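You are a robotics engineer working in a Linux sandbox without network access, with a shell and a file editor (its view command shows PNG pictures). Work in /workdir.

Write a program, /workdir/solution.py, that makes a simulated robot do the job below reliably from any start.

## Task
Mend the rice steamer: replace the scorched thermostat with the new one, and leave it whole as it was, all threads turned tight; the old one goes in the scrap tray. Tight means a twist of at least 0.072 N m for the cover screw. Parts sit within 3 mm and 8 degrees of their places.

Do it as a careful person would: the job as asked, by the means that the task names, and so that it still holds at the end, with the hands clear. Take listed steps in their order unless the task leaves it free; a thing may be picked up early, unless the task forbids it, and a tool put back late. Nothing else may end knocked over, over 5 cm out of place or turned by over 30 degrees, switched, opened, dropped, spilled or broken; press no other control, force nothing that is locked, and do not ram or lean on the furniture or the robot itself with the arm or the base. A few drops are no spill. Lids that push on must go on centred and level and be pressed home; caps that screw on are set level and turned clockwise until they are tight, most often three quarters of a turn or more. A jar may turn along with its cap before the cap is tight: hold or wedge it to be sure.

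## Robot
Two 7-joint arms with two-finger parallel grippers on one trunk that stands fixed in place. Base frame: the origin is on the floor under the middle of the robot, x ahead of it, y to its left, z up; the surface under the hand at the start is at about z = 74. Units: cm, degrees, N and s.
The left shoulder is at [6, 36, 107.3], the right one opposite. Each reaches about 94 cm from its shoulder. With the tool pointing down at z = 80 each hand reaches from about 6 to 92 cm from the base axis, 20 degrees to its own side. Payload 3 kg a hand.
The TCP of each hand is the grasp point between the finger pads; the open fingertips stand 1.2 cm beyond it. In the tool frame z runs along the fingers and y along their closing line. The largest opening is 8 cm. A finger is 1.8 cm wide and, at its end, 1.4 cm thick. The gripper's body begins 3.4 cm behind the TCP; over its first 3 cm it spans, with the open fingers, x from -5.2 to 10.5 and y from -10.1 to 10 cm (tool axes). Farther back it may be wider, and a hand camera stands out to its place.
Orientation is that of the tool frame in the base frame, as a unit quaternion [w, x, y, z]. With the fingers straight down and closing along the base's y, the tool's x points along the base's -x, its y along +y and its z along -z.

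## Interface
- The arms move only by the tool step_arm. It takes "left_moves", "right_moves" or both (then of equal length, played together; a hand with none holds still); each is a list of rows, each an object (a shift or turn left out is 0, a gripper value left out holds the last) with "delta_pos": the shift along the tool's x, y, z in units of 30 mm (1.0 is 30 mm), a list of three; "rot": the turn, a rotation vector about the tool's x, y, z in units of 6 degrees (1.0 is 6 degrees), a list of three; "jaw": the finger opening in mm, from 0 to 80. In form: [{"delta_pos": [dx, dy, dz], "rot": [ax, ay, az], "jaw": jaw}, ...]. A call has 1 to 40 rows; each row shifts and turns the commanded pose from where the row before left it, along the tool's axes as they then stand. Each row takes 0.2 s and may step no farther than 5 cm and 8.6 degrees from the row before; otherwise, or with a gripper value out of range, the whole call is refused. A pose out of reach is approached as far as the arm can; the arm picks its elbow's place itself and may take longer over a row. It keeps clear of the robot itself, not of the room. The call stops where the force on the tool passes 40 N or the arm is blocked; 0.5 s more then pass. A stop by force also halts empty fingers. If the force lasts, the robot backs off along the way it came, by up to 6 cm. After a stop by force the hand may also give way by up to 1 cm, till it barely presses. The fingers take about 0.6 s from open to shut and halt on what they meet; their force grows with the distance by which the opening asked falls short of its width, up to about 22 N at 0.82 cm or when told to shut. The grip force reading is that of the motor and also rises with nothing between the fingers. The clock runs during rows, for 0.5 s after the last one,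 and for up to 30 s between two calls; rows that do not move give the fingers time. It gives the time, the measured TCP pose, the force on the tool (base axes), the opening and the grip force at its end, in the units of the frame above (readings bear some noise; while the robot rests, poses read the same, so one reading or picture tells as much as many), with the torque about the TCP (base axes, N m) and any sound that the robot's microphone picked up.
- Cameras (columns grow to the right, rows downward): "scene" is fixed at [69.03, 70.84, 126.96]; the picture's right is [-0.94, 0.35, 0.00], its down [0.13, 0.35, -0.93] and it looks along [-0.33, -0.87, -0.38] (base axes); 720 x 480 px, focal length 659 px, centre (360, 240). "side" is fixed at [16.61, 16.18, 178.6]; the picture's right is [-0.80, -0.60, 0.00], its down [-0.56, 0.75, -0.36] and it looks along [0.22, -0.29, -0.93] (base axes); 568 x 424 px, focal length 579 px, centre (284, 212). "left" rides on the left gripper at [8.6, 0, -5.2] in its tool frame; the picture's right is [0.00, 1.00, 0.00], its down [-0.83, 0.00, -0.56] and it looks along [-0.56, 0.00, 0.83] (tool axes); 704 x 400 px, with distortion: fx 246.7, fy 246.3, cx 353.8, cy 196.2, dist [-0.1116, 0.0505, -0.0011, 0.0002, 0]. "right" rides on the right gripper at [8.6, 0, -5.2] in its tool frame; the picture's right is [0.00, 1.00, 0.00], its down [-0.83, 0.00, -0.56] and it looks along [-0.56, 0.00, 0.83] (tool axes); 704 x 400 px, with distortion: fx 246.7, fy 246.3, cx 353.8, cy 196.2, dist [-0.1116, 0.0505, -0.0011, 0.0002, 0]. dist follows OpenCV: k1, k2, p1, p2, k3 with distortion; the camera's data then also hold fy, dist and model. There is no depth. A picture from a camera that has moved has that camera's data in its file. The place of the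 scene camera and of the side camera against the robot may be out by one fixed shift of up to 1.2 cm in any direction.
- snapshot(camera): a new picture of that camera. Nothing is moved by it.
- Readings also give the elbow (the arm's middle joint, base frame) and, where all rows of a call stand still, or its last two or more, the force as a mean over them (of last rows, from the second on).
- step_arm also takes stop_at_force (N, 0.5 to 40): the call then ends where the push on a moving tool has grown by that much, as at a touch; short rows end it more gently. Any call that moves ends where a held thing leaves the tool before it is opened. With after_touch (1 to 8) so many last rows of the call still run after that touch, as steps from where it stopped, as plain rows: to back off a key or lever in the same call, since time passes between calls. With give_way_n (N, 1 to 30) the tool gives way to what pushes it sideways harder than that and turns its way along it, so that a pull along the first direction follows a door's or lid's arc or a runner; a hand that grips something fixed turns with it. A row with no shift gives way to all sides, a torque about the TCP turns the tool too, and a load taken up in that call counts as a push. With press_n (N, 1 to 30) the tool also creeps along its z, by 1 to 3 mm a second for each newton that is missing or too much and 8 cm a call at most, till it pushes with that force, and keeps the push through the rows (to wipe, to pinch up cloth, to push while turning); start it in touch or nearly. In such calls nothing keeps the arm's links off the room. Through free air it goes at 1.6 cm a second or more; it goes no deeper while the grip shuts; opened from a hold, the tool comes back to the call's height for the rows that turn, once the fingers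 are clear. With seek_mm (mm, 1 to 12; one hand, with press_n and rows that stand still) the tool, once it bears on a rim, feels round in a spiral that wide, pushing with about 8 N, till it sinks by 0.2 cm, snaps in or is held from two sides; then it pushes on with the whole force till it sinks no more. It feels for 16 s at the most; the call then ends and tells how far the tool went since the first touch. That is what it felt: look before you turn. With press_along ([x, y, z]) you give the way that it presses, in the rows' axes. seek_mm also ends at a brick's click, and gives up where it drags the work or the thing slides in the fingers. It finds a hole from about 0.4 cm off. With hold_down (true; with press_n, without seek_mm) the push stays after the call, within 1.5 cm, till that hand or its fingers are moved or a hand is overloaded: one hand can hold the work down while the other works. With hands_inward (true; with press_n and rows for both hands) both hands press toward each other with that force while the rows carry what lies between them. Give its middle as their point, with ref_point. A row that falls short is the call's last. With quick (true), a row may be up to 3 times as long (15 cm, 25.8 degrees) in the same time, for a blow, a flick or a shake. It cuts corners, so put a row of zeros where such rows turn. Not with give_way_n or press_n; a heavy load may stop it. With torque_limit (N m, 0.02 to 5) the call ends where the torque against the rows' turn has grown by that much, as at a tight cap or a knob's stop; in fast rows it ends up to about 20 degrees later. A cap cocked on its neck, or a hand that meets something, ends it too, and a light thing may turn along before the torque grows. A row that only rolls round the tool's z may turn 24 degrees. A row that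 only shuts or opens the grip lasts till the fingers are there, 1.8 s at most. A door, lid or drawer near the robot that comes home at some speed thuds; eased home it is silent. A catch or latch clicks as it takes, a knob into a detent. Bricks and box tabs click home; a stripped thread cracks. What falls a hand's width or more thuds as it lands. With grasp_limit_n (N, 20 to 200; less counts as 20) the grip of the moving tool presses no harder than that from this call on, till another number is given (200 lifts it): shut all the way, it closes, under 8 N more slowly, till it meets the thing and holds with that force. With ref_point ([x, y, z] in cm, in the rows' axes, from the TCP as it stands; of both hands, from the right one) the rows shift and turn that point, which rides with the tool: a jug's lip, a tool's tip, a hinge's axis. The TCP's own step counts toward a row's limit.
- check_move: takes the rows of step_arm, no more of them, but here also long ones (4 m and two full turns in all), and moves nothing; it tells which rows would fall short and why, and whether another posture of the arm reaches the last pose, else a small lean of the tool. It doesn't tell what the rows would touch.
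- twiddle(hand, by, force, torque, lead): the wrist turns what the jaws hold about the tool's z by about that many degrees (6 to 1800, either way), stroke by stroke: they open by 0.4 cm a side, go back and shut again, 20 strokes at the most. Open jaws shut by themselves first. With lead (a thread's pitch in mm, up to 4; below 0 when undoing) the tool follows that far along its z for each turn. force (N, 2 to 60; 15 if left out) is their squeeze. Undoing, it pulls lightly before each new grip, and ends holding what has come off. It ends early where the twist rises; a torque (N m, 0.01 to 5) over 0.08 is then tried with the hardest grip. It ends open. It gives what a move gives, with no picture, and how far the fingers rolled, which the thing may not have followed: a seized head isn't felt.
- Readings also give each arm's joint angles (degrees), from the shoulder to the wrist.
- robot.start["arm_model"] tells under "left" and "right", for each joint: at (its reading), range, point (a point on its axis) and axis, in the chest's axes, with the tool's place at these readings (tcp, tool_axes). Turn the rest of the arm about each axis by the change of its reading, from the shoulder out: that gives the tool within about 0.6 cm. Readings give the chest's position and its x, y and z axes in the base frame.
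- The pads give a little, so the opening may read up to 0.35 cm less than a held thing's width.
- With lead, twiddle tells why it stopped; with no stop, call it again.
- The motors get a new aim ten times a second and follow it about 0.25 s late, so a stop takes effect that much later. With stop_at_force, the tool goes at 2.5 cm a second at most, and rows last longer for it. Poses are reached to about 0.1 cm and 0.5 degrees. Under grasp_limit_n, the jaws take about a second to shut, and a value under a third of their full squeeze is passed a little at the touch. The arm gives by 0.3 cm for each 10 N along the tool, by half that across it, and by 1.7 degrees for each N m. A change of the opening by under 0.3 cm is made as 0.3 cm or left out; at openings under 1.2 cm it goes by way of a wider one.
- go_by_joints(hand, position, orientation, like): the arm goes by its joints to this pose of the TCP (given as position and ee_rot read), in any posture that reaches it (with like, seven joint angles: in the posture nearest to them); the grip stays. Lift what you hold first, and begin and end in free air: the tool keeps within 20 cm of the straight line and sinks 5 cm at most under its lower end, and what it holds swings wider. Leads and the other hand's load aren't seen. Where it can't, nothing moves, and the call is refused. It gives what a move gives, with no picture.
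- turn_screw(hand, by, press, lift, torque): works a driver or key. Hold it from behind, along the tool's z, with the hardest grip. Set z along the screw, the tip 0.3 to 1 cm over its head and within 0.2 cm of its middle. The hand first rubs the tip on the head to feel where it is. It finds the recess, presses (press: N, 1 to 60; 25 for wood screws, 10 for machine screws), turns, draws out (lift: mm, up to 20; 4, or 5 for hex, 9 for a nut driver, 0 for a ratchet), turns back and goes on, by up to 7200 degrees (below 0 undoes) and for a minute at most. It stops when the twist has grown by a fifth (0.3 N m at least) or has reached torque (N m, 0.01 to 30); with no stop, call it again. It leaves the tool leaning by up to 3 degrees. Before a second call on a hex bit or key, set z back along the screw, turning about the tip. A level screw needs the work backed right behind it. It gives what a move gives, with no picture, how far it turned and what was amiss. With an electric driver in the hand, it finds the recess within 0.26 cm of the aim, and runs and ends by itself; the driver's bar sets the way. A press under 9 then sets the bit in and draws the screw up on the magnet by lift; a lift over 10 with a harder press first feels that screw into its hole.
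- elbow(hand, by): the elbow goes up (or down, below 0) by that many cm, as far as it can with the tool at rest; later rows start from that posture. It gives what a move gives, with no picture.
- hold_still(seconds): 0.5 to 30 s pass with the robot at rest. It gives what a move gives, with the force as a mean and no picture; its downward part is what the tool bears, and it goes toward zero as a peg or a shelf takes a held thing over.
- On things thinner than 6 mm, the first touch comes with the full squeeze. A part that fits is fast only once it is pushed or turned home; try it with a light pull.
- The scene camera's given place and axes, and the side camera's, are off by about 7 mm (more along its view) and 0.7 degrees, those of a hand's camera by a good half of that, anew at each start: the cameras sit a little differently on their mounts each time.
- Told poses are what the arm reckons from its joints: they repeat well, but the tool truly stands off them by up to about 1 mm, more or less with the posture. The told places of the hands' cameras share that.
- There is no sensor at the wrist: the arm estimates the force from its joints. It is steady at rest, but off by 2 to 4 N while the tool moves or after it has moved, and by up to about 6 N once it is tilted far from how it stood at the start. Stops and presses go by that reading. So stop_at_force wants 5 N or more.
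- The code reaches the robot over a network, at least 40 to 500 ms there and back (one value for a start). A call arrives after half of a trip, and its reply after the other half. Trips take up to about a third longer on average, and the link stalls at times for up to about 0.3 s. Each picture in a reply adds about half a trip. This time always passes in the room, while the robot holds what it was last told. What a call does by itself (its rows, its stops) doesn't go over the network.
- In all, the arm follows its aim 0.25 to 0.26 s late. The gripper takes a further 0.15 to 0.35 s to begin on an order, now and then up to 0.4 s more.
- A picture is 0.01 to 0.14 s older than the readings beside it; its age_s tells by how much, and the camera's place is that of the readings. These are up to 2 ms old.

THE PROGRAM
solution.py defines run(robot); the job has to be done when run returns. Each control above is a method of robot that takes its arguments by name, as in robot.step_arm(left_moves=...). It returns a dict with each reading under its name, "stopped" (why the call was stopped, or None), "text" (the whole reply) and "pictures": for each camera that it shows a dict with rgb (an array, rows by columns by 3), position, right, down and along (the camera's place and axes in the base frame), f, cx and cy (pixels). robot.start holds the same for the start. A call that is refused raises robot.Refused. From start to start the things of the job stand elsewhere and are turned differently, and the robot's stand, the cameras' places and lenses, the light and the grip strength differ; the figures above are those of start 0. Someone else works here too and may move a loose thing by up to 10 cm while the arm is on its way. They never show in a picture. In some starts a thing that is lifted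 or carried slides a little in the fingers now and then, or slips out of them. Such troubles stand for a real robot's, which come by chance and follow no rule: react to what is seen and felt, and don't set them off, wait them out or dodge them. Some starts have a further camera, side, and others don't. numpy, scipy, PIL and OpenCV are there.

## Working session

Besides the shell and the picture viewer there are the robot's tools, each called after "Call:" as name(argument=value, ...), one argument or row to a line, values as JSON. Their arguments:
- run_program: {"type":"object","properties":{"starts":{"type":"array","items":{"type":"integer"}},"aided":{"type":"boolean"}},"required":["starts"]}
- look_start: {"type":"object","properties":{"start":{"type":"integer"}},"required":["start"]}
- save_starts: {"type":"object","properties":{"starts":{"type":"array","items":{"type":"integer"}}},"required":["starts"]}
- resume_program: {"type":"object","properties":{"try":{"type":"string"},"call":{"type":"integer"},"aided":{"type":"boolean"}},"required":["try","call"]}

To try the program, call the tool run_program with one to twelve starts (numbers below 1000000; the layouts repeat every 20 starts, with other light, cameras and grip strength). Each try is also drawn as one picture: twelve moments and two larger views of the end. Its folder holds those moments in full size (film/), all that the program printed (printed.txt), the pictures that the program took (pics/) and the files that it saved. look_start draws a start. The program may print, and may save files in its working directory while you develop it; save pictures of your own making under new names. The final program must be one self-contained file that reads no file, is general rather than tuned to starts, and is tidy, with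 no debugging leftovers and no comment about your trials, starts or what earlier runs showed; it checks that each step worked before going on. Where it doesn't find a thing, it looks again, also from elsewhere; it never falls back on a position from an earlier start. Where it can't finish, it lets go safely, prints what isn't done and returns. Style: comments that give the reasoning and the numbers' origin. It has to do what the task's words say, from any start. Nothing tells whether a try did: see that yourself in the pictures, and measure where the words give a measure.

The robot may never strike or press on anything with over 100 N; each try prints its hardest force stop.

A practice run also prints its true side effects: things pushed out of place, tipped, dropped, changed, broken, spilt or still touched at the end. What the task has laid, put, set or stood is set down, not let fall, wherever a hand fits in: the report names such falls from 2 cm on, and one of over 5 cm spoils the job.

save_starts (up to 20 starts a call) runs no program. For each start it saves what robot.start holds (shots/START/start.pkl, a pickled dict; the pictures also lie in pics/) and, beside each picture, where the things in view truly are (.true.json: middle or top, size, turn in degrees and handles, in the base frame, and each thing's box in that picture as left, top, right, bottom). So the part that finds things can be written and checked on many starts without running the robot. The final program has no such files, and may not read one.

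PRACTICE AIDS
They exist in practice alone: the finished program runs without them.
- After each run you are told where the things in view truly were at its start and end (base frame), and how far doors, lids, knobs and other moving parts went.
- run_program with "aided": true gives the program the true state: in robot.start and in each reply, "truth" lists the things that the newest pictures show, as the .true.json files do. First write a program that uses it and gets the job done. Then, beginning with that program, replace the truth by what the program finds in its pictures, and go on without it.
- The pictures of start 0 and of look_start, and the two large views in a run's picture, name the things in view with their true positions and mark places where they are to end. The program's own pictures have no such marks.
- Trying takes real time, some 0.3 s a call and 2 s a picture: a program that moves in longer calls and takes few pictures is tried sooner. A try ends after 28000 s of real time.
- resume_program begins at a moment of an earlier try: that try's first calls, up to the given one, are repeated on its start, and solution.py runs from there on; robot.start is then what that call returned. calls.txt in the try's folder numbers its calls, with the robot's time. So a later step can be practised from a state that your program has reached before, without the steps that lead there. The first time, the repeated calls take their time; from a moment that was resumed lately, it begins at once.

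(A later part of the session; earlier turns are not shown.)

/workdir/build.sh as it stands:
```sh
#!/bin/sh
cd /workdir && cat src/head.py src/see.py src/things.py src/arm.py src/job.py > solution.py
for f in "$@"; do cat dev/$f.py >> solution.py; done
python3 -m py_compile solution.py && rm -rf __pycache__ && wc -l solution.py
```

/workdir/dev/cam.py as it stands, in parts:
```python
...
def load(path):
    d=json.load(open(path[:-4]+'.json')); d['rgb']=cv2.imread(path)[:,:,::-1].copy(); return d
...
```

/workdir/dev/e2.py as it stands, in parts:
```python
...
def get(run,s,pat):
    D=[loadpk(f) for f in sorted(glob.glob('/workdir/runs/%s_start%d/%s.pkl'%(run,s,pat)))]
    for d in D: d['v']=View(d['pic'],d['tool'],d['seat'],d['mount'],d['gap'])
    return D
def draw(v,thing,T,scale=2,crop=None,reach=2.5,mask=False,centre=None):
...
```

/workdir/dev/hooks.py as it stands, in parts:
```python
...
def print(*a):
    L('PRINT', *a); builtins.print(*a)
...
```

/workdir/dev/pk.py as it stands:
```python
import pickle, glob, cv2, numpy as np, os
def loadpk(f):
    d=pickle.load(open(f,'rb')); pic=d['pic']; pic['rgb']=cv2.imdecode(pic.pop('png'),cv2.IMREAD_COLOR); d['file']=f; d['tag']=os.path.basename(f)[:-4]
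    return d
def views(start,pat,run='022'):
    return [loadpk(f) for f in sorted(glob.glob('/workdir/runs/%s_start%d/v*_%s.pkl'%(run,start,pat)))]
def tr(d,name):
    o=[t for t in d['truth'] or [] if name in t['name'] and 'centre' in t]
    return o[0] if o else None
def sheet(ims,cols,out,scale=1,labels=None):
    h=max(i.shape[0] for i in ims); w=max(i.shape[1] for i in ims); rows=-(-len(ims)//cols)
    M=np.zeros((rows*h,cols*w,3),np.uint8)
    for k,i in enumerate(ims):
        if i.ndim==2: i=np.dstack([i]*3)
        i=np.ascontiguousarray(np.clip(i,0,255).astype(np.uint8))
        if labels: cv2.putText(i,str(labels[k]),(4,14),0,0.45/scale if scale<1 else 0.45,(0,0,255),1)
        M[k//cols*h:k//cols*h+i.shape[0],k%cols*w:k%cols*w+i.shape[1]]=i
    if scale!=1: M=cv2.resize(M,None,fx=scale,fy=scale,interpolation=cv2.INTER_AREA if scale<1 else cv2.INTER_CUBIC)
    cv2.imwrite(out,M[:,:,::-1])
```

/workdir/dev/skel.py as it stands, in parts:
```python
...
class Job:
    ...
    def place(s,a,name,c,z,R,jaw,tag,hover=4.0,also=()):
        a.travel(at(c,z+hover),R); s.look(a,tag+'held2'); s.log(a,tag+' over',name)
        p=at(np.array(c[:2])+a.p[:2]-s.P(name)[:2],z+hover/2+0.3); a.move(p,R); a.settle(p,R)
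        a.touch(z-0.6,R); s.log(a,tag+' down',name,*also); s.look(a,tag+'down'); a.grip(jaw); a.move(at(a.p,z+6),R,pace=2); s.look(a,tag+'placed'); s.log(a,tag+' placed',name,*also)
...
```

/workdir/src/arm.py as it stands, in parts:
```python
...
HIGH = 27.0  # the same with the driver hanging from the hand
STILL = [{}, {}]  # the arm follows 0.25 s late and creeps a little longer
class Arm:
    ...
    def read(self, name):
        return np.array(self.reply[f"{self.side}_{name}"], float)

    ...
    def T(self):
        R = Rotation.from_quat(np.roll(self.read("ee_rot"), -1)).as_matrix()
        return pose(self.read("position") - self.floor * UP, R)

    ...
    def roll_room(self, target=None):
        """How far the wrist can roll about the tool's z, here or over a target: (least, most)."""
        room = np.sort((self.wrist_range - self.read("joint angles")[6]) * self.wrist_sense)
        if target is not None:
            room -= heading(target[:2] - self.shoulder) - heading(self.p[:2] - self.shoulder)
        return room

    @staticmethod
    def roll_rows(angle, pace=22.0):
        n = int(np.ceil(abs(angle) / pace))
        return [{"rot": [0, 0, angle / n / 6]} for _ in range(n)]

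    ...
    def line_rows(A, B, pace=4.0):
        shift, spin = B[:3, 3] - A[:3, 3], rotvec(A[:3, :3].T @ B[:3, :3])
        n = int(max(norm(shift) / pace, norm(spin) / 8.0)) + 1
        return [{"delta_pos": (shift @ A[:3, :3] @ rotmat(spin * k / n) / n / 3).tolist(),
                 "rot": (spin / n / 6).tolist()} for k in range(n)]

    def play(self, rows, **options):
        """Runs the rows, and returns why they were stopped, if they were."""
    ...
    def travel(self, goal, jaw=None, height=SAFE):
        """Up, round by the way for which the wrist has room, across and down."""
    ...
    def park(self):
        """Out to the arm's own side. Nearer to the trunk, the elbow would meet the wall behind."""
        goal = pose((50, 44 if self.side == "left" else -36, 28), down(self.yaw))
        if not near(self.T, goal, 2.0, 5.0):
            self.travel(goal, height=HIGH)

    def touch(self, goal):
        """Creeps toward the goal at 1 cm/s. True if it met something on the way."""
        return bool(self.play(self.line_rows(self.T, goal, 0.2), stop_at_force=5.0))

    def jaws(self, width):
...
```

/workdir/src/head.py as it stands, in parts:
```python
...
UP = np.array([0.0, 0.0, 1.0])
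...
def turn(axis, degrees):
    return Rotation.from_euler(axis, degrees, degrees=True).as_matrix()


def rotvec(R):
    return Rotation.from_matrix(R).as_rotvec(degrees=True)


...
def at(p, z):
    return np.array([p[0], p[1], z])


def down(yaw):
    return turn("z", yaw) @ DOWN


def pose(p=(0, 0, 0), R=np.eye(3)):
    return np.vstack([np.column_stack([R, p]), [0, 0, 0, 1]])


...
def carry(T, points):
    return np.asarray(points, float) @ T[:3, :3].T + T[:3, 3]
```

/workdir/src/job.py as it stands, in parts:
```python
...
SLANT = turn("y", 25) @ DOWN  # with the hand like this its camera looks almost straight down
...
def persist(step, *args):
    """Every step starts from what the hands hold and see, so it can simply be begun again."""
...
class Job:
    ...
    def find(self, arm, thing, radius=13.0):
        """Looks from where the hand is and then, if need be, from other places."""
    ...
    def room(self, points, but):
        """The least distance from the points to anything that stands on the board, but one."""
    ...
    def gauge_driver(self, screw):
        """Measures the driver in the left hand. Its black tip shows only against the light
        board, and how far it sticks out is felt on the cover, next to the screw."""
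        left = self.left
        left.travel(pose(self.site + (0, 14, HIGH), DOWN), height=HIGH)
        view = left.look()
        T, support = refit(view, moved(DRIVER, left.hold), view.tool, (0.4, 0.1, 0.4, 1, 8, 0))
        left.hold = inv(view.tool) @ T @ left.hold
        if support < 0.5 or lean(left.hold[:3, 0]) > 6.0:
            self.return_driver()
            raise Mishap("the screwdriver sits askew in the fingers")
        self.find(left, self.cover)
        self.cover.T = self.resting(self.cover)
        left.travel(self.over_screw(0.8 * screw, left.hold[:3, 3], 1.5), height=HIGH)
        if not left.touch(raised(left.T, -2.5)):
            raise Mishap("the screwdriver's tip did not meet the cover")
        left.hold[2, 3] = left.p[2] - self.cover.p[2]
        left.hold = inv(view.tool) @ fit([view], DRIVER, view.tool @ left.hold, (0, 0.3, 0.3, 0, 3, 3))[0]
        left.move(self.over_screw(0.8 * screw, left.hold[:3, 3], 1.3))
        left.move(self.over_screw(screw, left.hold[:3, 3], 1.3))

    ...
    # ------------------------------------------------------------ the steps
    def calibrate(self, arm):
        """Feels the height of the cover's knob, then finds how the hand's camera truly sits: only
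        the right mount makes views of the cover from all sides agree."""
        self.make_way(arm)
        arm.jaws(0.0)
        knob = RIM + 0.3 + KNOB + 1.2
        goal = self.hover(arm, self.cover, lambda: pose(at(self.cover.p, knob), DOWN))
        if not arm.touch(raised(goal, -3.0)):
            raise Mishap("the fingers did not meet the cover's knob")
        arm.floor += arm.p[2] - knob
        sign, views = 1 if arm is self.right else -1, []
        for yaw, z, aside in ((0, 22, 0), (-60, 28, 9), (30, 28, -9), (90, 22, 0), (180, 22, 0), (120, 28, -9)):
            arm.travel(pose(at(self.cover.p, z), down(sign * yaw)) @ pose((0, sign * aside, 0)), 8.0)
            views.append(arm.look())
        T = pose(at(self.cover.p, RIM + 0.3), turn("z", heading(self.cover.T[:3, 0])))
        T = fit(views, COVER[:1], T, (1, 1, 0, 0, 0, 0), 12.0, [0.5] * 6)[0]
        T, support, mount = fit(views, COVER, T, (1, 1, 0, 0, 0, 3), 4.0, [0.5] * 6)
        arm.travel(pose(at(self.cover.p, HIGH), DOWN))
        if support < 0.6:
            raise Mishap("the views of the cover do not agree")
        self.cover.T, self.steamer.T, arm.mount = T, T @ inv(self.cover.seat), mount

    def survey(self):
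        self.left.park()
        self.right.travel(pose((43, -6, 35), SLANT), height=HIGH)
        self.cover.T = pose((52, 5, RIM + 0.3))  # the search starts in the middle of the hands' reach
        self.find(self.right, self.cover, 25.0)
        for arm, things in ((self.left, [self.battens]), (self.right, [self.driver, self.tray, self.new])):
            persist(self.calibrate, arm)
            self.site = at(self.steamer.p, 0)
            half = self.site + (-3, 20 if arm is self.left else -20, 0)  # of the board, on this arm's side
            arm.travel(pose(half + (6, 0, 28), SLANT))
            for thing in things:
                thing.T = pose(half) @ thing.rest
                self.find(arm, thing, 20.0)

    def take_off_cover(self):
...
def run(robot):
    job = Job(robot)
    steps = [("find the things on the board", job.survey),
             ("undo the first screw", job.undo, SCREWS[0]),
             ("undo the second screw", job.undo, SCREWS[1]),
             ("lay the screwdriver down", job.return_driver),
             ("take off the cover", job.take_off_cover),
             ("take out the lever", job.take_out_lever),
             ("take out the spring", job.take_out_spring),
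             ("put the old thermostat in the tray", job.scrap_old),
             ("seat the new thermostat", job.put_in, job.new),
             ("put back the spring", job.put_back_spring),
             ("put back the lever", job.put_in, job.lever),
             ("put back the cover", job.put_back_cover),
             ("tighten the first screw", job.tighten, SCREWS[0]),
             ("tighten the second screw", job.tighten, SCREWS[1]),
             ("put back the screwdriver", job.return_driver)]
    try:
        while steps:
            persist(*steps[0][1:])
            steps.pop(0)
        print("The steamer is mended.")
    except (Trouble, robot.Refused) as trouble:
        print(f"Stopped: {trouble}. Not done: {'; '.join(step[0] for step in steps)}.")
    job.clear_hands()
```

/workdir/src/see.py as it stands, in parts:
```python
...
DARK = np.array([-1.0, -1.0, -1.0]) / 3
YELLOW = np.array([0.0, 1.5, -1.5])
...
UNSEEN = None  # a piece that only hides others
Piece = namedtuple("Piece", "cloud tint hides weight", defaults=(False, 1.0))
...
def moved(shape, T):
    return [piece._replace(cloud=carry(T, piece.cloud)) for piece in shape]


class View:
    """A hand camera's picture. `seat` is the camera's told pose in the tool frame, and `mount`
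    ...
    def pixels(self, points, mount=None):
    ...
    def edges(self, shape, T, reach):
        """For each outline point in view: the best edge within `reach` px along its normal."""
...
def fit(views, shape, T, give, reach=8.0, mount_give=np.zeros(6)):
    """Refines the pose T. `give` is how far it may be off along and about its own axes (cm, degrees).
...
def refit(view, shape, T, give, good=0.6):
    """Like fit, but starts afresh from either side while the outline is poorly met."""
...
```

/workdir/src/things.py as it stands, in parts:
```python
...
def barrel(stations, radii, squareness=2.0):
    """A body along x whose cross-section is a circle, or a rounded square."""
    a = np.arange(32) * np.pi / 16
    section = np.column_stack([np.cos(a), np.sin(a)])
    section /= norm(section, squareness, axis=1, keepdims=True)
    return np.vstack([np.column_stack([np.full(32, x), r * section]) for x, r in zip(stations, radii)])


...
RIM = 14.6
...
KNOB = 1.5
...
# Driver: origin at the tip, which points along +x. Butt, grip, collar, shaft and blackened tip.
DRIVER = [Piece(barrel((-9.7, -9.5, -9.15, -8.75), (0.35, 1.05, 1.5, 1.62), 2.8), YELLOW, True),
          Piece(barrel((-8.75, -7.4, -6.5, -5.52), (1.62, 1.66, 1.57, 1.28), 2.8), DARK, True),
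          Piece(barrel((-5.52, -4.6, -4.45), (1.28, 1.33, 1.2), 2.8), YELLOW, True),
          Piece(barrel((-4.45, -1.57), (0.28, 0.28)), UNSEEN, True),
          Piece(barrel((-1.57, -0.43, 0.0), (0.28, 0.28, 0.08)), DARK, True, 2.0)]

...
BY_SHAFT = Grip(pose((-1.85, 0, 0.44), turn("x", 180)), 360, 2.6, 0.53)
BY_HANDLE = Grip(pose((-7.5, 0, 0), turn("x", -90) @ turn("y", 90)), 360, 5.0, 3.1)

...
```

```bash
cd /workdir && cat >> dev/e2.py <<'EOF'
import pickle
MOUNTS=pickle.load(open('/workdir/dev/mounts.pkl','rb'))
def old(s,pat,floor=75.2):
    D=views(s,pat,'022')
    for d in D:
        pic=d['pic']; tool=pose(d['p']-floor*UP,d['R']); lens=pose(pic['position']-floor*UP,np.column_stack([pic[k] for k in('right','down','along')]))
        d['tool']=tool; d['seat']=inv(tool)@lens; d['mount']=np.array(MOUNTS[s,d['side'][0]][0]); d['v']=View(pic,tool,d['seat'],d['mount'],d['gap'])
    return D
EOF
cat > /tmp/a.py <<'EOF'
exec(open('/workdir/dev/e2.py').read())
H0=inv(BY_HANDLE.tool)
for s in (1,2,3,4,5,6,7,8,9,10,14,18):
    for d,e in zip(old(s,'l_tip'),old(s,'l_tiptouch')):
        if d['gap']<2: continue
        v=d['v']; T,q=refit(v,moved(DRIVER,H0),v.tool,(0.4,0.1,0.4,1,8,0)); H=inv(v.tool)@T@H0
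        print(s,d['mount'],'fit',H[:3,3],H[:3,0],'q %.2f'%q,'touch %.2f'%(e['p'][2]-90.1),'diff %.2f'%(H[2,3]-e['p'][2]+90.1))
d=get('024',2,'v022*')[0]; print(d['mount'],d['seat'])
d=get('024',2,'v021*')[0]; v=d['v']
cv2.imwrite('/tmp/a.png',np.vstack([draw(v,DRIVER,d['things']['driver'] if 0 else pose((45,0.11,31),turn('x',45)@down(90))@inv(BY_SHAFT.tool),2),draw(get('024',2,'v022*')[0]['v'],None,None,2)])[:,:,::-1])
EOF
python3 /tmp/a.py
```

```text
1 [ 0.02  0.28 -0.02 -0.68 -0.37 -0.47] fit [-0.33  0.13  7.67] [-0.01  0.02  1.  ] q 0.71 touch 7.42 diff 0.25
1 [ 0.02  0.28 -0.02 -0.68 -0.37 -0.47] fit [-0.41  0.1   7.62] [-0.02  0.02  1.  ] q 0.75 touch 7.75 diff -0.13
2 [ 0.19  0.29  0.28 -0.32 -0.53  0.21] fit [-0.31  0.11  7.5 ] [-0.01  0.02  1.  ] q 0.72 touch 7.26 diff 0.24
2 [ 0.19  0.29  0.28 -0.32 -0.53  0.21] fit [-0.32  0.2   7.54] [-0.    0.03  1.  ] q 0.80 touch 7.33 diff 0.21
3 [ 0.3   0.2  -0.04  0.25  0.06 -0.61] fit [-0.18  0.19  7.74] [0.01 0.03 1.  ] q 0.80 touch 7.48 diff 0.26
4 [-0.22 -0.22 -0.16 -0.19 -0.3  -0.81] fit [-0.34  0.04  7.56] [ 0. -0.  1.] q 0.79 touch 7.31 diff 0.25
5 [-0.09  0.21 -0.02 -0.02  0.04 -0.12] fit [0.06 0.11 7.69] [0.02 0.03 1.  ] q 0.73 touch 7.46 diff 0.23
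5 [-0.09  0.21 -0.02 -0.02  0.04 -0.12] fit [-0.16  0.06  7.81] [0.01 0.02 1.  ] q 0.72 touch 7.49 diff 0.32
6 [-0.01 -0.14  0.22  0.25  0.17 -0.02] fit [-0.24 -0.    7.65] [-0. -0.  1.] q 0.79 touch 7.42 diff 0.23
7 [ 0.17 -0.12  0.22 -0.17  0.26 -0.04] fit [-0.12 -0.09  7.67] [ 0.01 -0.    1.  ] q 0.85 touch 7.39 diff 0.28
7 [ 0.17 -0.12  0.22 -0.17  0.26 -0.04] fit [-0.2  -0.01  7.66] [0.01 0.   1.  ] q 0.82 touch 7.39 diff 0.27
8 [ 0.1  -0.1   0.08 -0.03 -0.01  0.37] fit [-0.28  0.07  7.6 ] [0.   0.01 1.  ] q 0.77 touch 7.34 diff 0.26
9 [ 0.17 -0.19  0.35 -0.32 -0.31  0.04] fit [-0.12 -0.1   7.77] [0.01 0.   1.  ] q 0.77 touch 7.48 diff 0.29
9 [ 0.17 -0.19  0.35 -0.32 -0.31  0.04] fit [ 0.03 -0.02  7.74] [0.02 0.01 1.  ] q 0.73 touch 7.48 diff 0.26
10 [ 0.27 -0.4  -0.56  0.25 -0.02 -0.23] fit [-0.41 -0.01  7.67] [-0.02 -0.    1.  ] q 0.77 touch 7.36 diff 0.31
10 [ 0.27 -0.4  -0.56  0.25 -0.02 -0.23] fit [-0.23  0.03  7.47] [0.   0.01 1.  ] q 0.78 touch 5.98 diff 1.49
14 [-0.17 -0.17  0.4   0.4   0.05  0.3 ] fit [-0.16 -0.03  7.58] [-0.01  0.01  1.  ] q 0.79 touch 7.36 diff 0.22
14 [-0.17 -0.17  0.4   0.4   0.05  0.3 ] fit [-0.06 -0.04  7.7 ] [0.02 0.   1.  ] q 0.74 touch 7.89 diff -0.19
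18 [-0.26  0.35 -0.04 -0.19 -0.62  0.02] fit [-0.24  0.01  7.63] [-0.01  0.01  1.  ] q 0.72 touch 7.39 diff 0.24
18 [-0.26  0.35 -0.04 -0.19 -0.62  0.02] fit [-0.26 -0.13  7.67] [-0.01 -0.    1.  ] q 0.68 touch 7.38 diff 0.29
[ 0.16  0.35  0.4  -0.25 -0.47  0.47] [[-0.   -0.83 -0.56  8.64]
 [ 1.   -0.   -0.    0.06]
 [ 0.   -0.56  0.83 -5.22]
 [ 0.    0.    0.    1.  ]]
```

View /tmp/a.png

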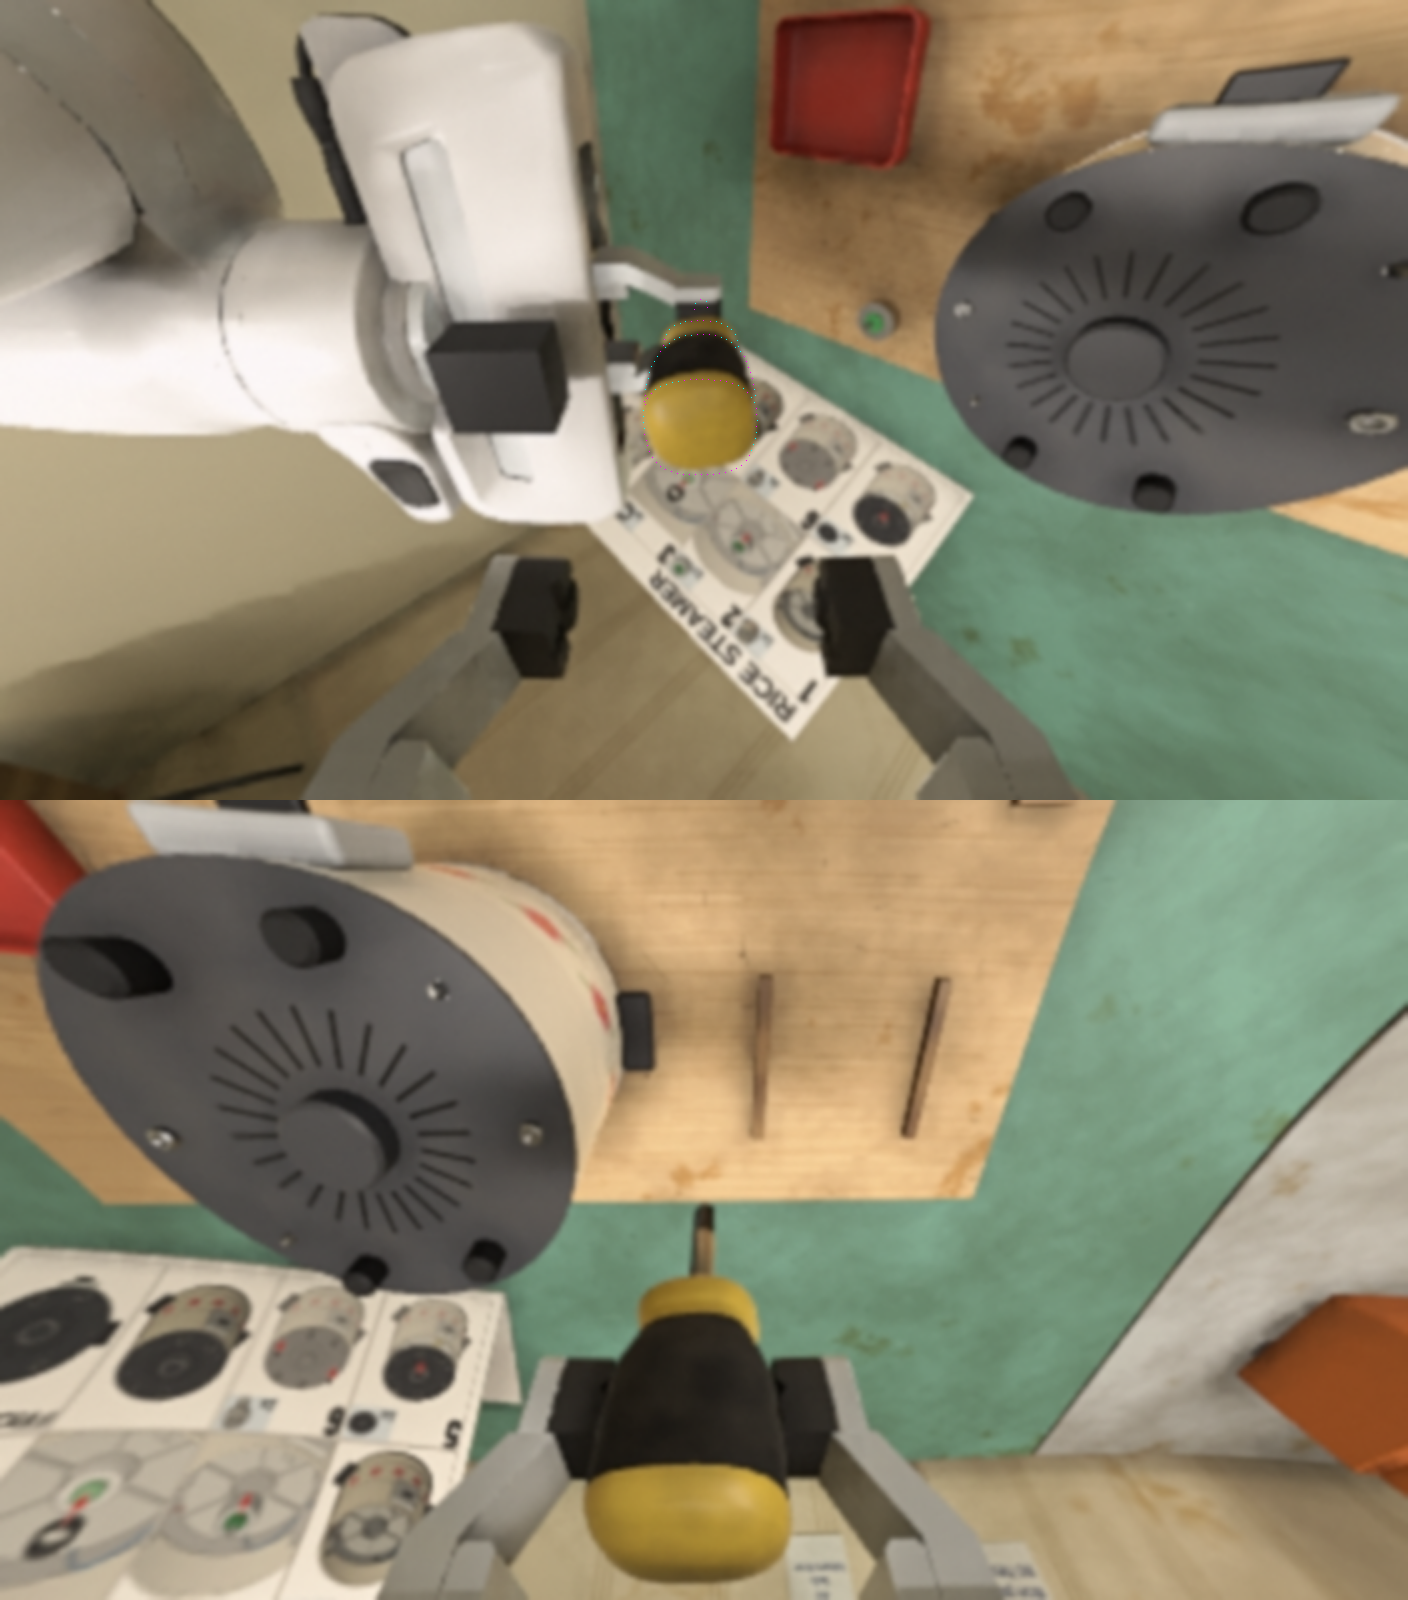

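```bash
cd /workdir && cat > /tmp/a.py <<'EOF'
exec(open('/workdir/dev/e2.py').read())
def make(x):
    L,s1,s2,s3,s4,s5,s6,s7,s8,r0,r1,r2,r3,r4,r5,r6,r7,r8,sq,tb,tr_,tl,tt=x
    return [Piece(barrel((-L,-s1,-s2,-s3),(r0,r1,r2,r3),sq),YELLOW,True),Piece(barrel((-s3,-s4,-s5,-s6),(r3,r4,r5,r6),sq),DARK,True),
      Piece(barrel((-s6,-s7,-s8),(r6,r7,r8),sq),YELLOW,True),Piece(barrel((-s8,-tb),(tr_,tr_)),UNSEEN,True),Piece(barrel((-tb,-tl,0),(tr_,tr_,tt)),DARK,True,2.0)]
x=np.array([9.7,9.5,9.15,8.75,7.4,6.5,5.52,4.6,4.45,.35,1.05,1.5,1.62,1.66,1.57,1.28,1.33,1.2,2.8/0.978,1.57,.28,.43,.08])*0.978
H0=inv(BY_HANDLE.tool); P=[];G=[];K=[]
for s in (2,3,4,5,6,7,8,9,18):
    d,e=old(s,'l_tip')[0],old(s,'l_tiptouch')[0]; H=H0.copy(); H[2,3]=e['p'][2]-90.1
    P.append((d['v'],d['v'].tool@H)); G.append((0,.2,.2,0,1.5,1.5)); K.append('tip')
    d=old(s,'l_offer')[0]; r=old(s,'r_drvheld2')[0]; t=tr(d,'driver')
    T=r['tool']@inv(BY_SHAFT.tool); P.append((d['v'],T)); G.append((0,.2,.2,0,2,2)); K.append('offer')
    if s in (2,5,7,9):
        d=old(s,'r_driver')[-1]; t=tr(d,'driver'); Z=turn('z',t['yaw']+90); c=np.array(t['centre'])
        T=pose(at(c+Z@[0,-4.8,0],.75),Z@turn('z',-90)@turn('y',7)); P.append((d['v'],T)); G.append((.3,.3,.1,0,1,2)); K.append('lying')
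def score(thing,pairs):
    tot=0;n=0
    for v,T in pairs:
        p,nn,uv,t,w=v.edges(thing,T,3)
        if len(p): tot+=np.sum(t*w*np.exp(-np.sum((v.pixels(carry(T,p))-uv)**2,1)/1.5)); n+=w.sum()
    return tot/n
P0=list(P)
def report(x):
    for k in ('tip','offer','lying'):
        D=[]
        for (v,T),kk in zip(P0,K):
            if kk==k:
                T2,q,_=fit([v],make(x),T,(.5,.3,.3,0,2,2)); d=inv(T)@T2; D.append([*d[:3,3],*rotvec(d[:3,:3]),q])
        print(k,np.mean(D,0),np.std(D,0))
report(x)
for st in (0.06,0.04,0.02):
    P=[(v,fit([v],make(x),T,g,5)[0]) for (v,T),g in zip(P0,G)]; best=score(make(x),P)
    for i in range(len(x)):
        for sg in (1,-1):
            y=x.copy(); y[i]+=sg*st*(4 if i==18 else 1); sc=score(make(y),P)
            if sc>best+2e-4: best,x=sc,y; break
    print(st,best,list(x.round(2)),flush=True)
report(x)
EOF
time python3 /tmp/a.py
```

```text
Traceback (most recent call last):
  File "/tmp/a.py", line 14, in <module>
    d=old(s,'r_driver')[-1]; t=tr(d,'driver'); Z=turn('z',t['yaw']+90); c=np.array(t['centre'])
                                                          ~^^^^^^^
TypeError: 'NoneType' object is not subscriptable

real	0m0.467s
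user	0m0.606s
sys	0m0.052s
```

```bash
cd /workdir && sed -i "s/d=old(s,'r_driver')\[-1\]; t=/d=[d for d in old(s,'r_driver') if tr(d,'driver')][0]; t=/" /tmp/a.py && sed -i "s/if s in (2,5,7,9):/if s in (2,5,7,9,18) and [d for d in old(s,'r_driver') if tr(d,'driver')]:/" /tmp/a.py && time python3 /tmp/a.py
```

```text
tip [-0.03  0.03 -0.04  0.    0.6   0.03  0.77] [0.02 0.08 0.09 0.   0.64 0.44 0.04]
offer [-0.08  0.02  0.02 -0.   -0.24  0.28  0.8 ] [0.11 0.09 0.12 0.   0.76 0.84 0.05]
lying [ 0.29 -0.11  0.4  -0.   -0.74 -0.72  0.83] [0.01 0.06 0.1  0.   0.35 0.22 0.04]
0.06 0.6922370905661519 [np.float64(9.49), np.float64(9.29), np.float64(8.95), np.float64(8.56), np.float64(7.3), np.float64(6.36), np.float64(5.4), np.float64(4.44), np.float64(4.35), np.float64(0.4), np.float64(1.09), np.float64(1.47), np.float64(1.58), np.float64(1.62), np.float64(1.54), np.float64(1.25), np.float64(1.3), np.float64(1.23), np.float64(2.8), np.float64(1.54), np.float64(0.27), np.float64(0.42), np.float64(0.08)]
0.04 0.6992084296900861 [np.float64(9.49), np.float64(9.29), np.float64(8.99), np.float64(8.56), np.float64(7.3), np.float64(6.36), np.float64(5.4), np.float64(4.48), np.float64(4.35), np.float64(0.4), np.float64(1.09), np.float64(1.47), np.float64(1.58), np.float64(1.62), np.float64(1.54), np.float64(1.25), np.float64(1.3), np.float64(1.23), np.float64(2.64), np.float64(1.5), np.float64(0.27), np.float64(0.38), np.float64(0.08)]
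0.02 0.7135572168330236 [np.float64(9.49), np.float64(9.29), np.float64(9.01), np.float64(8.56), np.float64(7.3), np.float64(6.34), np.float64(5.4), np.float64(4.48), np.float64(4.35), np.float64(0.4), np.float64(1.09), np.float64(1.47), np.float64(1.6), np.float64(1.62), np.float64(1.54), np.float64(1.25), np.float64(1.3), np.float64(1.23), np.float64(2.64), np.float64(1.52), np.float64(0.27), np.float64(0.38), np.float64(0.08)]
tip [ 0.    0.06 -0.03  0.    0.45 -0.05  0.85] [0.02 0.07 0.1  0.   0.68 0.41 0.03]
offer [-0.09  0.11  0.01  0.   -0.2   1.41  0.8 ] [0.12 0.1  0.11 0.   0.52 0.8  0.04]
lying [ 0.29 -0.11  0.42 -0.   -0.86 -0.69  0.83] [0.   0.06 0.07 0.   0.26 0.23 0.04]
real	0m10.470s
user	0m10.578s
sys	0m0.076s
```

```bash
cd /workdir && cat > /tmp/b.py <<'EOF'
exec(open('/workdir/dev/e2.py').read())
for s in (2,3,4,5,6,7):
    for pat in ('l_tiptouch','r_driver','r_drvheld0'):
        d=old(s,pat)[0]; t=tr(d,'driver'); print(s,pat,d['p'],t and {k:t[k] for k in t if k not in('name','box')})
EOF
python3 /tmp/b.py
cat >> /tmp/a.py <<'EOF'
ims=[]
for (v,T),kk in zip(P0,K):
    if kk=='lying':
        ims.append(draw(v,make(x),fit([v],make(x),T,(.5,.3,0,0,0,2))[0],4,(120,200)))
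sheet(ims,4,'/tmp/a.png')
EOF
python3 /tmp/a.py >/dev/null
```

```text
2 l_tiptouch [47.83 19.62 97.36] {'centre': [47.9, 19.2, 94.9], 'size': [9.5, 3.6, 3.3], 'yaw': -86.0, 'tilt': 84, 'foot_top_z': [90.0, 99.8], 'handles': [[47.9, 19.6, 97.5]]}
2 r_driver [ 39.84 -30.13 107.73] None
2 r_drvheld0 [31.84  2.01 76.68] {'centre': [31.9, 5.0, 76.8], 'size': [9.5, 3.6, 3.3], 'yaw': -89.0, 'tilt': 0, 'foot_top_z': [75.2, 78.5], 'handles': [[31.8, 7.6, 76.8]]}
3 l_tiptouch [57.77  9.69 97.58] {'centre': [57.9, 9.3, 94.9], 'size': [9.5, 3.6, 3.3], 'yaw': -77.0, 'tilt': 84, 'foot_top_z': [90.0, 99.8], 'handles': [[57.8, 9.6, 97.5]]}
3 r_driver [41.91 -8.02 83.09] {'centre': [41.8, -5.0, 76.8], 'size': [9.5, 3.6, 3.3], 'yaw': -90.0, 'tilt': 0, 'foot_top_z': [75.2, 78.5], 'handles': [[41.8, -2.4, 76.8]]}
3 r_drvheld0 [41.81 -7.96 76.61] {'centre': [41.8, -5.0, 76.8], 'size': [9.5, 3.6, 3.3], 'yaw': -89.0, 'tilt': 0, 'foot_top_z': [75.2, 78.5], 'handles': [[41.8, -2.4, 76.8]]}
4 l_tiptouch [57.88 19.62 97.41] {'centre': [58.1, 19.2, 94.9], 'size': [9.5, 3.6, 3.3], 'yaw': -91.0, 'tilt': 83, 'foot_top_z': [90.0, 99.8], 'handles': [[58.1, 19.6, 97.5]]}
4 r_driver [ 40.18 -30.15 107.77] None
4 r_drvheld0 [41.81  2.09 76.64] {'centre': [42.0, 5.0, 76.9], 'size': [9.5, 3.6, 3.3], 'yaw': -90.0, 'tilt': 1, 'foot_top_z': [75.1, 78.6], 'handles': [[42.0, 7.6, 76.8]]}
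5 l_tiptouch [52.71 14.59 97.56] {'centre': [52.6, 14.3, 94.9], 'size': [9.5, 3.6, 3.3], 'yaw': -87.0, 'tilt': 84, 'foot_top_z': [90.0, 99.8], 'handles': [[52.6, 14.6, 97.5]]}
5 r_driver [36.88 -3.03 82.93] {'centre': [36.8, 0.0, 76.8], 'size': [9.5, 3.6, 3.3], 'yaw': -90.0, 'tilt': 0, 'foot_top_z': [75.2, 78.5], 'handles': [[36.8, 2.6, 76.8]]}
5 r_drvheld0 [36.75 -2.92 76.57] {'centre': [36.8, 0.0, 76.8], 'size': [9.5, 3.6, 3.3], 'yaw': -90.0, 'tilt': 0, 'foot_top_z': [75.2, 78.5], 'handles': [[36.8, 2.6, 76.8]]}
6 l_tiptouch [57.84 19.61 97.52] {'centre': [57.8, 19.2, 94.9], 'size': [9.5, 3.6, 3.3], 'yaw': -90.0, 'tilt': 83, 'foot_top_z': [90.0, 99.9], 'handles': [[57.8, 19.6, 97.5]]}
6 r_driver [ 39.96 -30.01 107.95] None
6 r_drvheld0 [41.86  2.02 76.66] {'centre': [41.9, 5.0, 76.8], 'size': [9.5, 3.6, 3.3], 'yaw': -89.0, 'tilt': 0, 'foot_top_z': [75.2, 78.5], 'handles': [[41.8, 7.6, 76.8]]}
7 l_tiptouch [57.78 19.54 97.49] {'centre': [57.7, 19.2, 94.9], 'size': [9.5, 3.6, 3.3], 'yaw': -88.0, 'tilt': 83, 'foot_top_z': [90.0, 99.8], 'handles': [[57.7, 19.5, 97.5]]}
7 r_driver [ 39.99 -30.18 107.93] None
7 r_drvheld0 [41.78  2.07 76.6 ] {'centre': [41.8, 5.0, 76.8], 'size': [9.5, 3.6, 3.3], 'yaw': -89.0, 'tilt': 1, 'foot_top_z': [75.2, 78.5], 'handles': [[41.8, 7.6, 76.8]]}
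```

View /tmp/a.png

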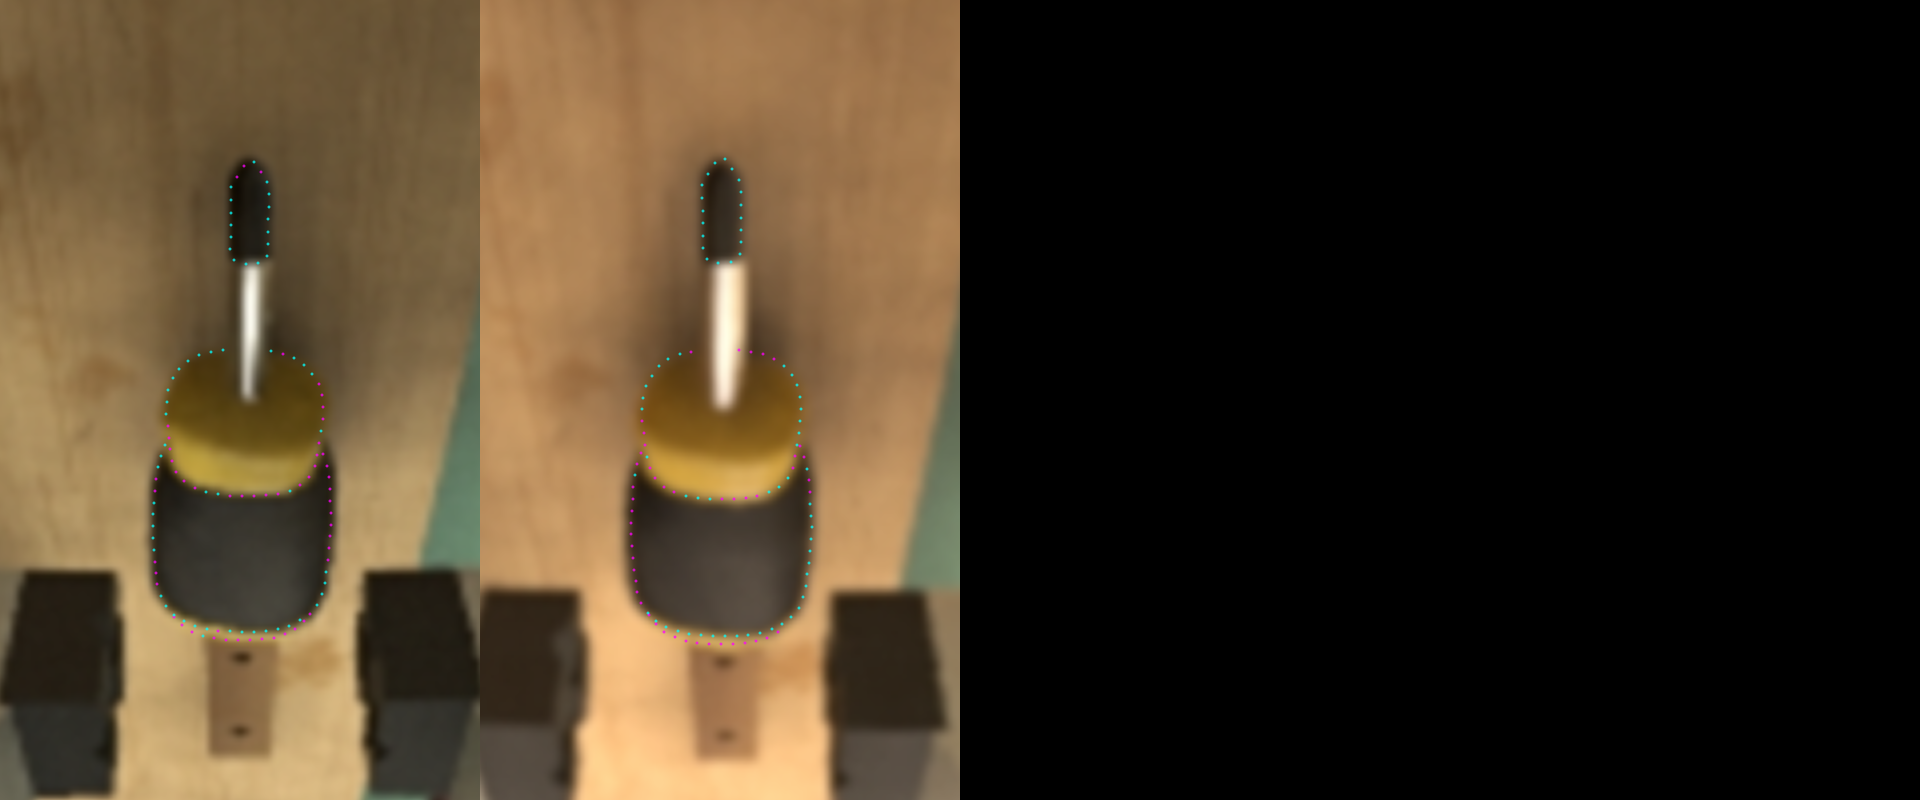

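```bash
cd /workdir && python3 - <<'EOF'
import re
def sub(f,a,b):
    s=open(f).read(); assert s.count(a)==1,(f,a,s.count(a)); open(f,'w').write(s.replace(a,b))
sub('src/things.py','''DRIVER = [Piece(barrel((-9.7, -9.5, -9.15, -8.75), (0.35, 1.05, 1.5, 1.62), 2.8), YELLOW, True),
          Piece(barrel((-8.75, -7.4, -6.5, -5.52), (1.62, 1.66, 1.57, 1.28), 2.8), DARK, True),
          Piece(barrel((-5.52, -4.6, -4.45), (1.28, 1.33, 1.2), 2.8), YELLOW, True),
          Piece(barrel((-4.45, -1.57), (0.28, 0.28)), UNSEEN, True),
          Piece(barrel((-1.57, -0.43, 0.0), (0.28, 0.28, 0.08)), DARK, True, 2.0)]''',
'''DRIVER = [Piece(barrel((-9.49, -9.29, -9.01, -8.56), (0.4, 1.09, 1.47, 1.6), 2.65), YELLOW, True),
          Piece(barrel((-8.56, -7.3, -6.34, -5.4), (1.6, 1.62, 1.54, 1.25), 2.65), DARK, True),
          Piece(barrel((-5.4, -4.48, -4.35), (1.25, 1.3, 1.23), 2.65), YELLOW, True),
          Piece(barrel((-4.35, -1.52), (0.27, 0.27)), UNSEEN, True),
          Piece(barrel((-1.52, -0.38, 0.0), (0.27, 0.27, 0.08)), DARK, True, 2.0)]''')
sub('src/things.py','pose((-7.5, 0, 0)','pose((-7.4, 0, 0)')
sub('src/arm.py','''        return room

''','''        return room.tolist()

''')
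sub('src/arm.py','''        n = int(np.ceil(abs(angle) / pace))
''','''        n = int(abs(angle) / pace) + 1
''')
sub('src/arm.py','''        """Creeps toward the goal at 1 cm/s. True if it met something on the way."""
        return bool(self.play(self.line_rows(self.T, goal, 0.2), stop_at_force=5.0))
''','''        """Creeps toward the goal at 1 cm/s. True if it met something on the way. The force
        reading can stop a move in free air, so a touch must come twice in the same place."""
        for _ in range(6):
            before = self.p
            if not self.play(self.line_rows(self.T, goal, 0.2) + STILL, stop_at_force=5.0):
                return False
            if norm(self.p - before) < 0.15:
                break
        return True
''')
sub('src/job.py','self.site + (0, 14, HIGH)','self.site + (-6, 14, HIGH)')
sub('src/job.py','knob = RIM + 0.3 + KNOB + 1.2\n','knob = RIM + 0.3 + KNOB + 1.1  # the fingertips reach 1.2 past the TCP, and give a little\n')
sub('src/job.py','((0, 22, 0), (-60, 28, 9), (30, 28, -9),','((0, 22, 0), (-20, 28, 9), (40, 28, -9),')
sub('src/job.py','''    def survey(self):
        self.left.park()
        self.right.travel(pose((43, -6, 35), SLANT), height=HIGH)
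        self.cover.T = pose((52, 5, RIM + 0.3))  # the search starts in the middle of the hands' reach
        self.find(self.right, self.cover, 25.0)
        for arm, things in ((self.left, [self.battens]), (self.right, [self.driver, self.tray, self.new])):
            persist(self.calibrate, arm)
            self.site = at(self.steamer.p, 0)
            half = self.site + (-3, 20 if arm is self.left else -20, 0)  # of the board, on this arm's side
            arm.travel(pose(half + (6, 0, 28), SLANT))
            for thing in things:
                thing.T = pose(half) @ thing.rest
                self.find(arm, thing, 20.0)
''','''    def survey(self, arm, *things):
        """Finds the things on the arm's own half of the board."""
        self.site = at(self.steamer.p, 0)
        half = self.site + (-3, 20 if arm is self.left else -20, 0)
        arm.travel(pose(half + (6, 0, 28), SLANT))
        for thing in things:
            thing.T = pose(half) @ thing.rest
            self.find(arm, thing, 20.0)
''')
sub('src/job.py','''    def calibrate(self, arm):''','''    def find_steamer(self):
        self.left.park()
        self.right.travel(pose((43, -6, 35), SLANT), height=HIGH)
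        self.cover.T = pose((52, 5, RIM + 0.3))  # the search starts in the middle of the hands' reach
        self.find(self.right, self.cover, 25.0)

    def calibrate(self, arm):''')
sub('src/job.py','''    steps = [("find the things on the board", job.survey),
''','''    steps = [("find the steamer", job.find_steamer),
             ("gauge the left camera", job.calibrate, job.left),
             ("find the cover's rest", job.survey, job.left, job.battens),
             ("gauge the right camera", job.calibrate, job.right),
             ("find the tool and the parts", job.survey, job.right, job.driver, job.tray, job.new),
''')
EOF
./build.sh hooks
```

```text
1134 solution.py
```

Call:
run_program(
  starts=[2,7,5],
  aided=true,
)

```text
start 2: the program ran to its end; ended at 991 s after 482 calls; force stops 0; side effects: none; picture: runs/025_start2/film.png
truly, at the start (base frame, cm): new thermostat middle [57.2, -5.2, 77.1], turned 92.0 degrees; rice steamer bottom cover middle [47.8, 13.5, 90.7], turned -90.0 degrees; cover screw middle [47.8, 21.1, 89.9], turned -90.0 degrees; cover screw middle [47.8, 5.9, 89.9], turned -90.0 degrees; scrap top [37.8, -12.0, 75.6], turned -90.0 degrees; upturned rice steamer middle [46.7, 13.5, 82.9], turned -90.0 degrees; rice steamer leaflet middle [79.6, -13.9, 87.3], turned -99.0 degrees; rice steamer job board middle [44.8, 13.5, 75.1], turned -90.0 degrees
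truly, at the end (base frame, cm): new thermostat middle [48.1, 13.4, 87.1], turned 106.0 degrees; rice steamer bottom cover middle [48.0, 13.4, 90.7], turned -90.0 degrees; cover screw middle [48.1, 21.0, 89.9], turned -105.0 degrees; cover screw middle [48.0, 5.8, 89.9], turned -28.0 degrees; scorched thermostat middle [38.1, -11.9, 77.5], turned -90.0 degrees; scrap top [37.8, -12.0, 75.6], turned -90.0 degrees; upturned rice steamer middle [47.0, 13.4, 82.9], turned -90.0 degrees; scrap tray middle [37.8, -12.0, 76.6], turned -90.0 degrees; rice steamer job board middle [44.9, 13.5, 75.1], turned -90.0 degrees; rice steamer leaflet middle [79.6, -13.9, 87.3], turned -99.0 degrees
The steamer is mended.

start 7: the program ran to its end; ended at 125 s after 58 calls; force stops 0; side effects: none; picture: runs/025_start7/film.png
truly, at the start (base frame, cm): new thermostat middle [68.7, -3.4, 77.1], turned -47.0 degrees; rice steamer bottom cover middle [57.8, 13.5, 90.7], turned -90.0 degrees; cover screw middle [57.8, 21.1, 89.9], turned -90.0 degrees; cover screw middle [57.8, 5.9, 89.9], turned -90.0 degrees; scrap top [53.1, -10.9, 75.6], turned 82.0 degrees; upturned rice steamer middle [56.7, 13.5, 82.9], turned -90.0 degrees; rice steamer leaflet middle [89.1, -14.5, 87.3], turned -88.0 degrees; scrap tray middle [53.1, -10.9, 76.6], turned 82.0 degrees; rice steamer job board middle [54.8, 13.5, 75.1], turned -90.0 degrees
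truly, at the end (base frame, cm): new thermostat middle [68.7, -3.4, 77.1], turned -47.0 degrees; rice steamer bottom cover middle [57.8, 13.5, 90.7], turned -90.0 degrees; cover screw middle [57.8, 21.1, 89.9], turned -90.0 degrees; cover screw middle [57.8, 5.9, 89.9], turned -90.0 degrees; scrap top [53.1, -10.9, 75.6], turned 82.0 degrees; scrap tray middle [53.1, -10.9, 76.6], turned 82.0 degrees; upturned rice steamer middle [56.7, 13.5, 82.9], turned -90.0 degrees; rice steamer job board middle [54.8, 13.5, 75.1], turned -90.0 degrees
Trying again: the right hand was stopped on its way.
Trying again: the right hand was stopped on its way.
Trying again: the right hand was stopped on its way.
Stopped: the right hand was stopped on its way. Not done: gauge the right camera; find the tool and the parts; undo the first screw; undo the second screw; lay the screwdriver down; take off the cover; take out the lever; take out the spring; put the old thermostat in the tray; seat the new thermostat; put back the spring; put back the lever; put back the cover; tighten the first screw; tighten the second screw; put back the screwdriver.

start 5: the program ran to its end; ended at 402 s after 171 calls; force stops 0; side effects: none; picture: runs/025_start5/film.png
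truly, at the start (base frame, cm): new thermostat middle [59.2, -11.9, 77.1], turned -19.0 degrees; rice steamer bottom cover middle [52.8, 8.5, 90.7], turned -90.0 degrees; cover screw middle [52.8, 16.1, 89.9], turned -90.0 degrees; cover screw middle [52.8, 0.9, 89.9], turned -90.0 degrees; scrap top [42.8, -17.0, 75.6], turned -90.0 degrees; upturned rice steamer middle [51.7, 8.5, 82.9], turned -90.0 degrees; rice steamer leaflet middle [85.7, -18.5, 87.3], turned -82.0 degrees; scrap tray middle [42.8, -17.0, 76.6], turned -90.0 degrees; rice steamer job board middle [49.8, 8.5, 75.1], turned -90.0 degrees
truly, at the end (base frame, cm): new thermostat middle [59.2, -11.9, 77.1], turned -19.0 degrees; rice steamer bottom cover middle [52.9, 8.4, 90.7], turned -90.0 degrees; cover screw middle [52.8, 16.0, 90.3], turned 149.0 degrees; cover screw middle [52.9, 0.8, 90.2], turned 132.0 degrees; scrap top [42.8, -17.0, 75.6], turned -90.0 degrees; scrap tray middle [42.8, -17.0, 76.6], turned -90.0 degrees; upturned rice steamer middle [51.8, 8.4, 82.9], turned -90.0 degrees; rice steamer leaflet middle [85.7, -18.5, 87.3], turned -82.0 degrees
Stopped: row 5 steps farther than a row can; nothing moved. Not done: undo the second screw; lay the screwdriver down; take off the cover; take out the lever; take out the spring; put the old thermostat in the tray; seat the new thermostat; put back the spring; put back the lever; put back the cover; tighten the first screw; tighten the second screw; put back the screwdriver.
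```

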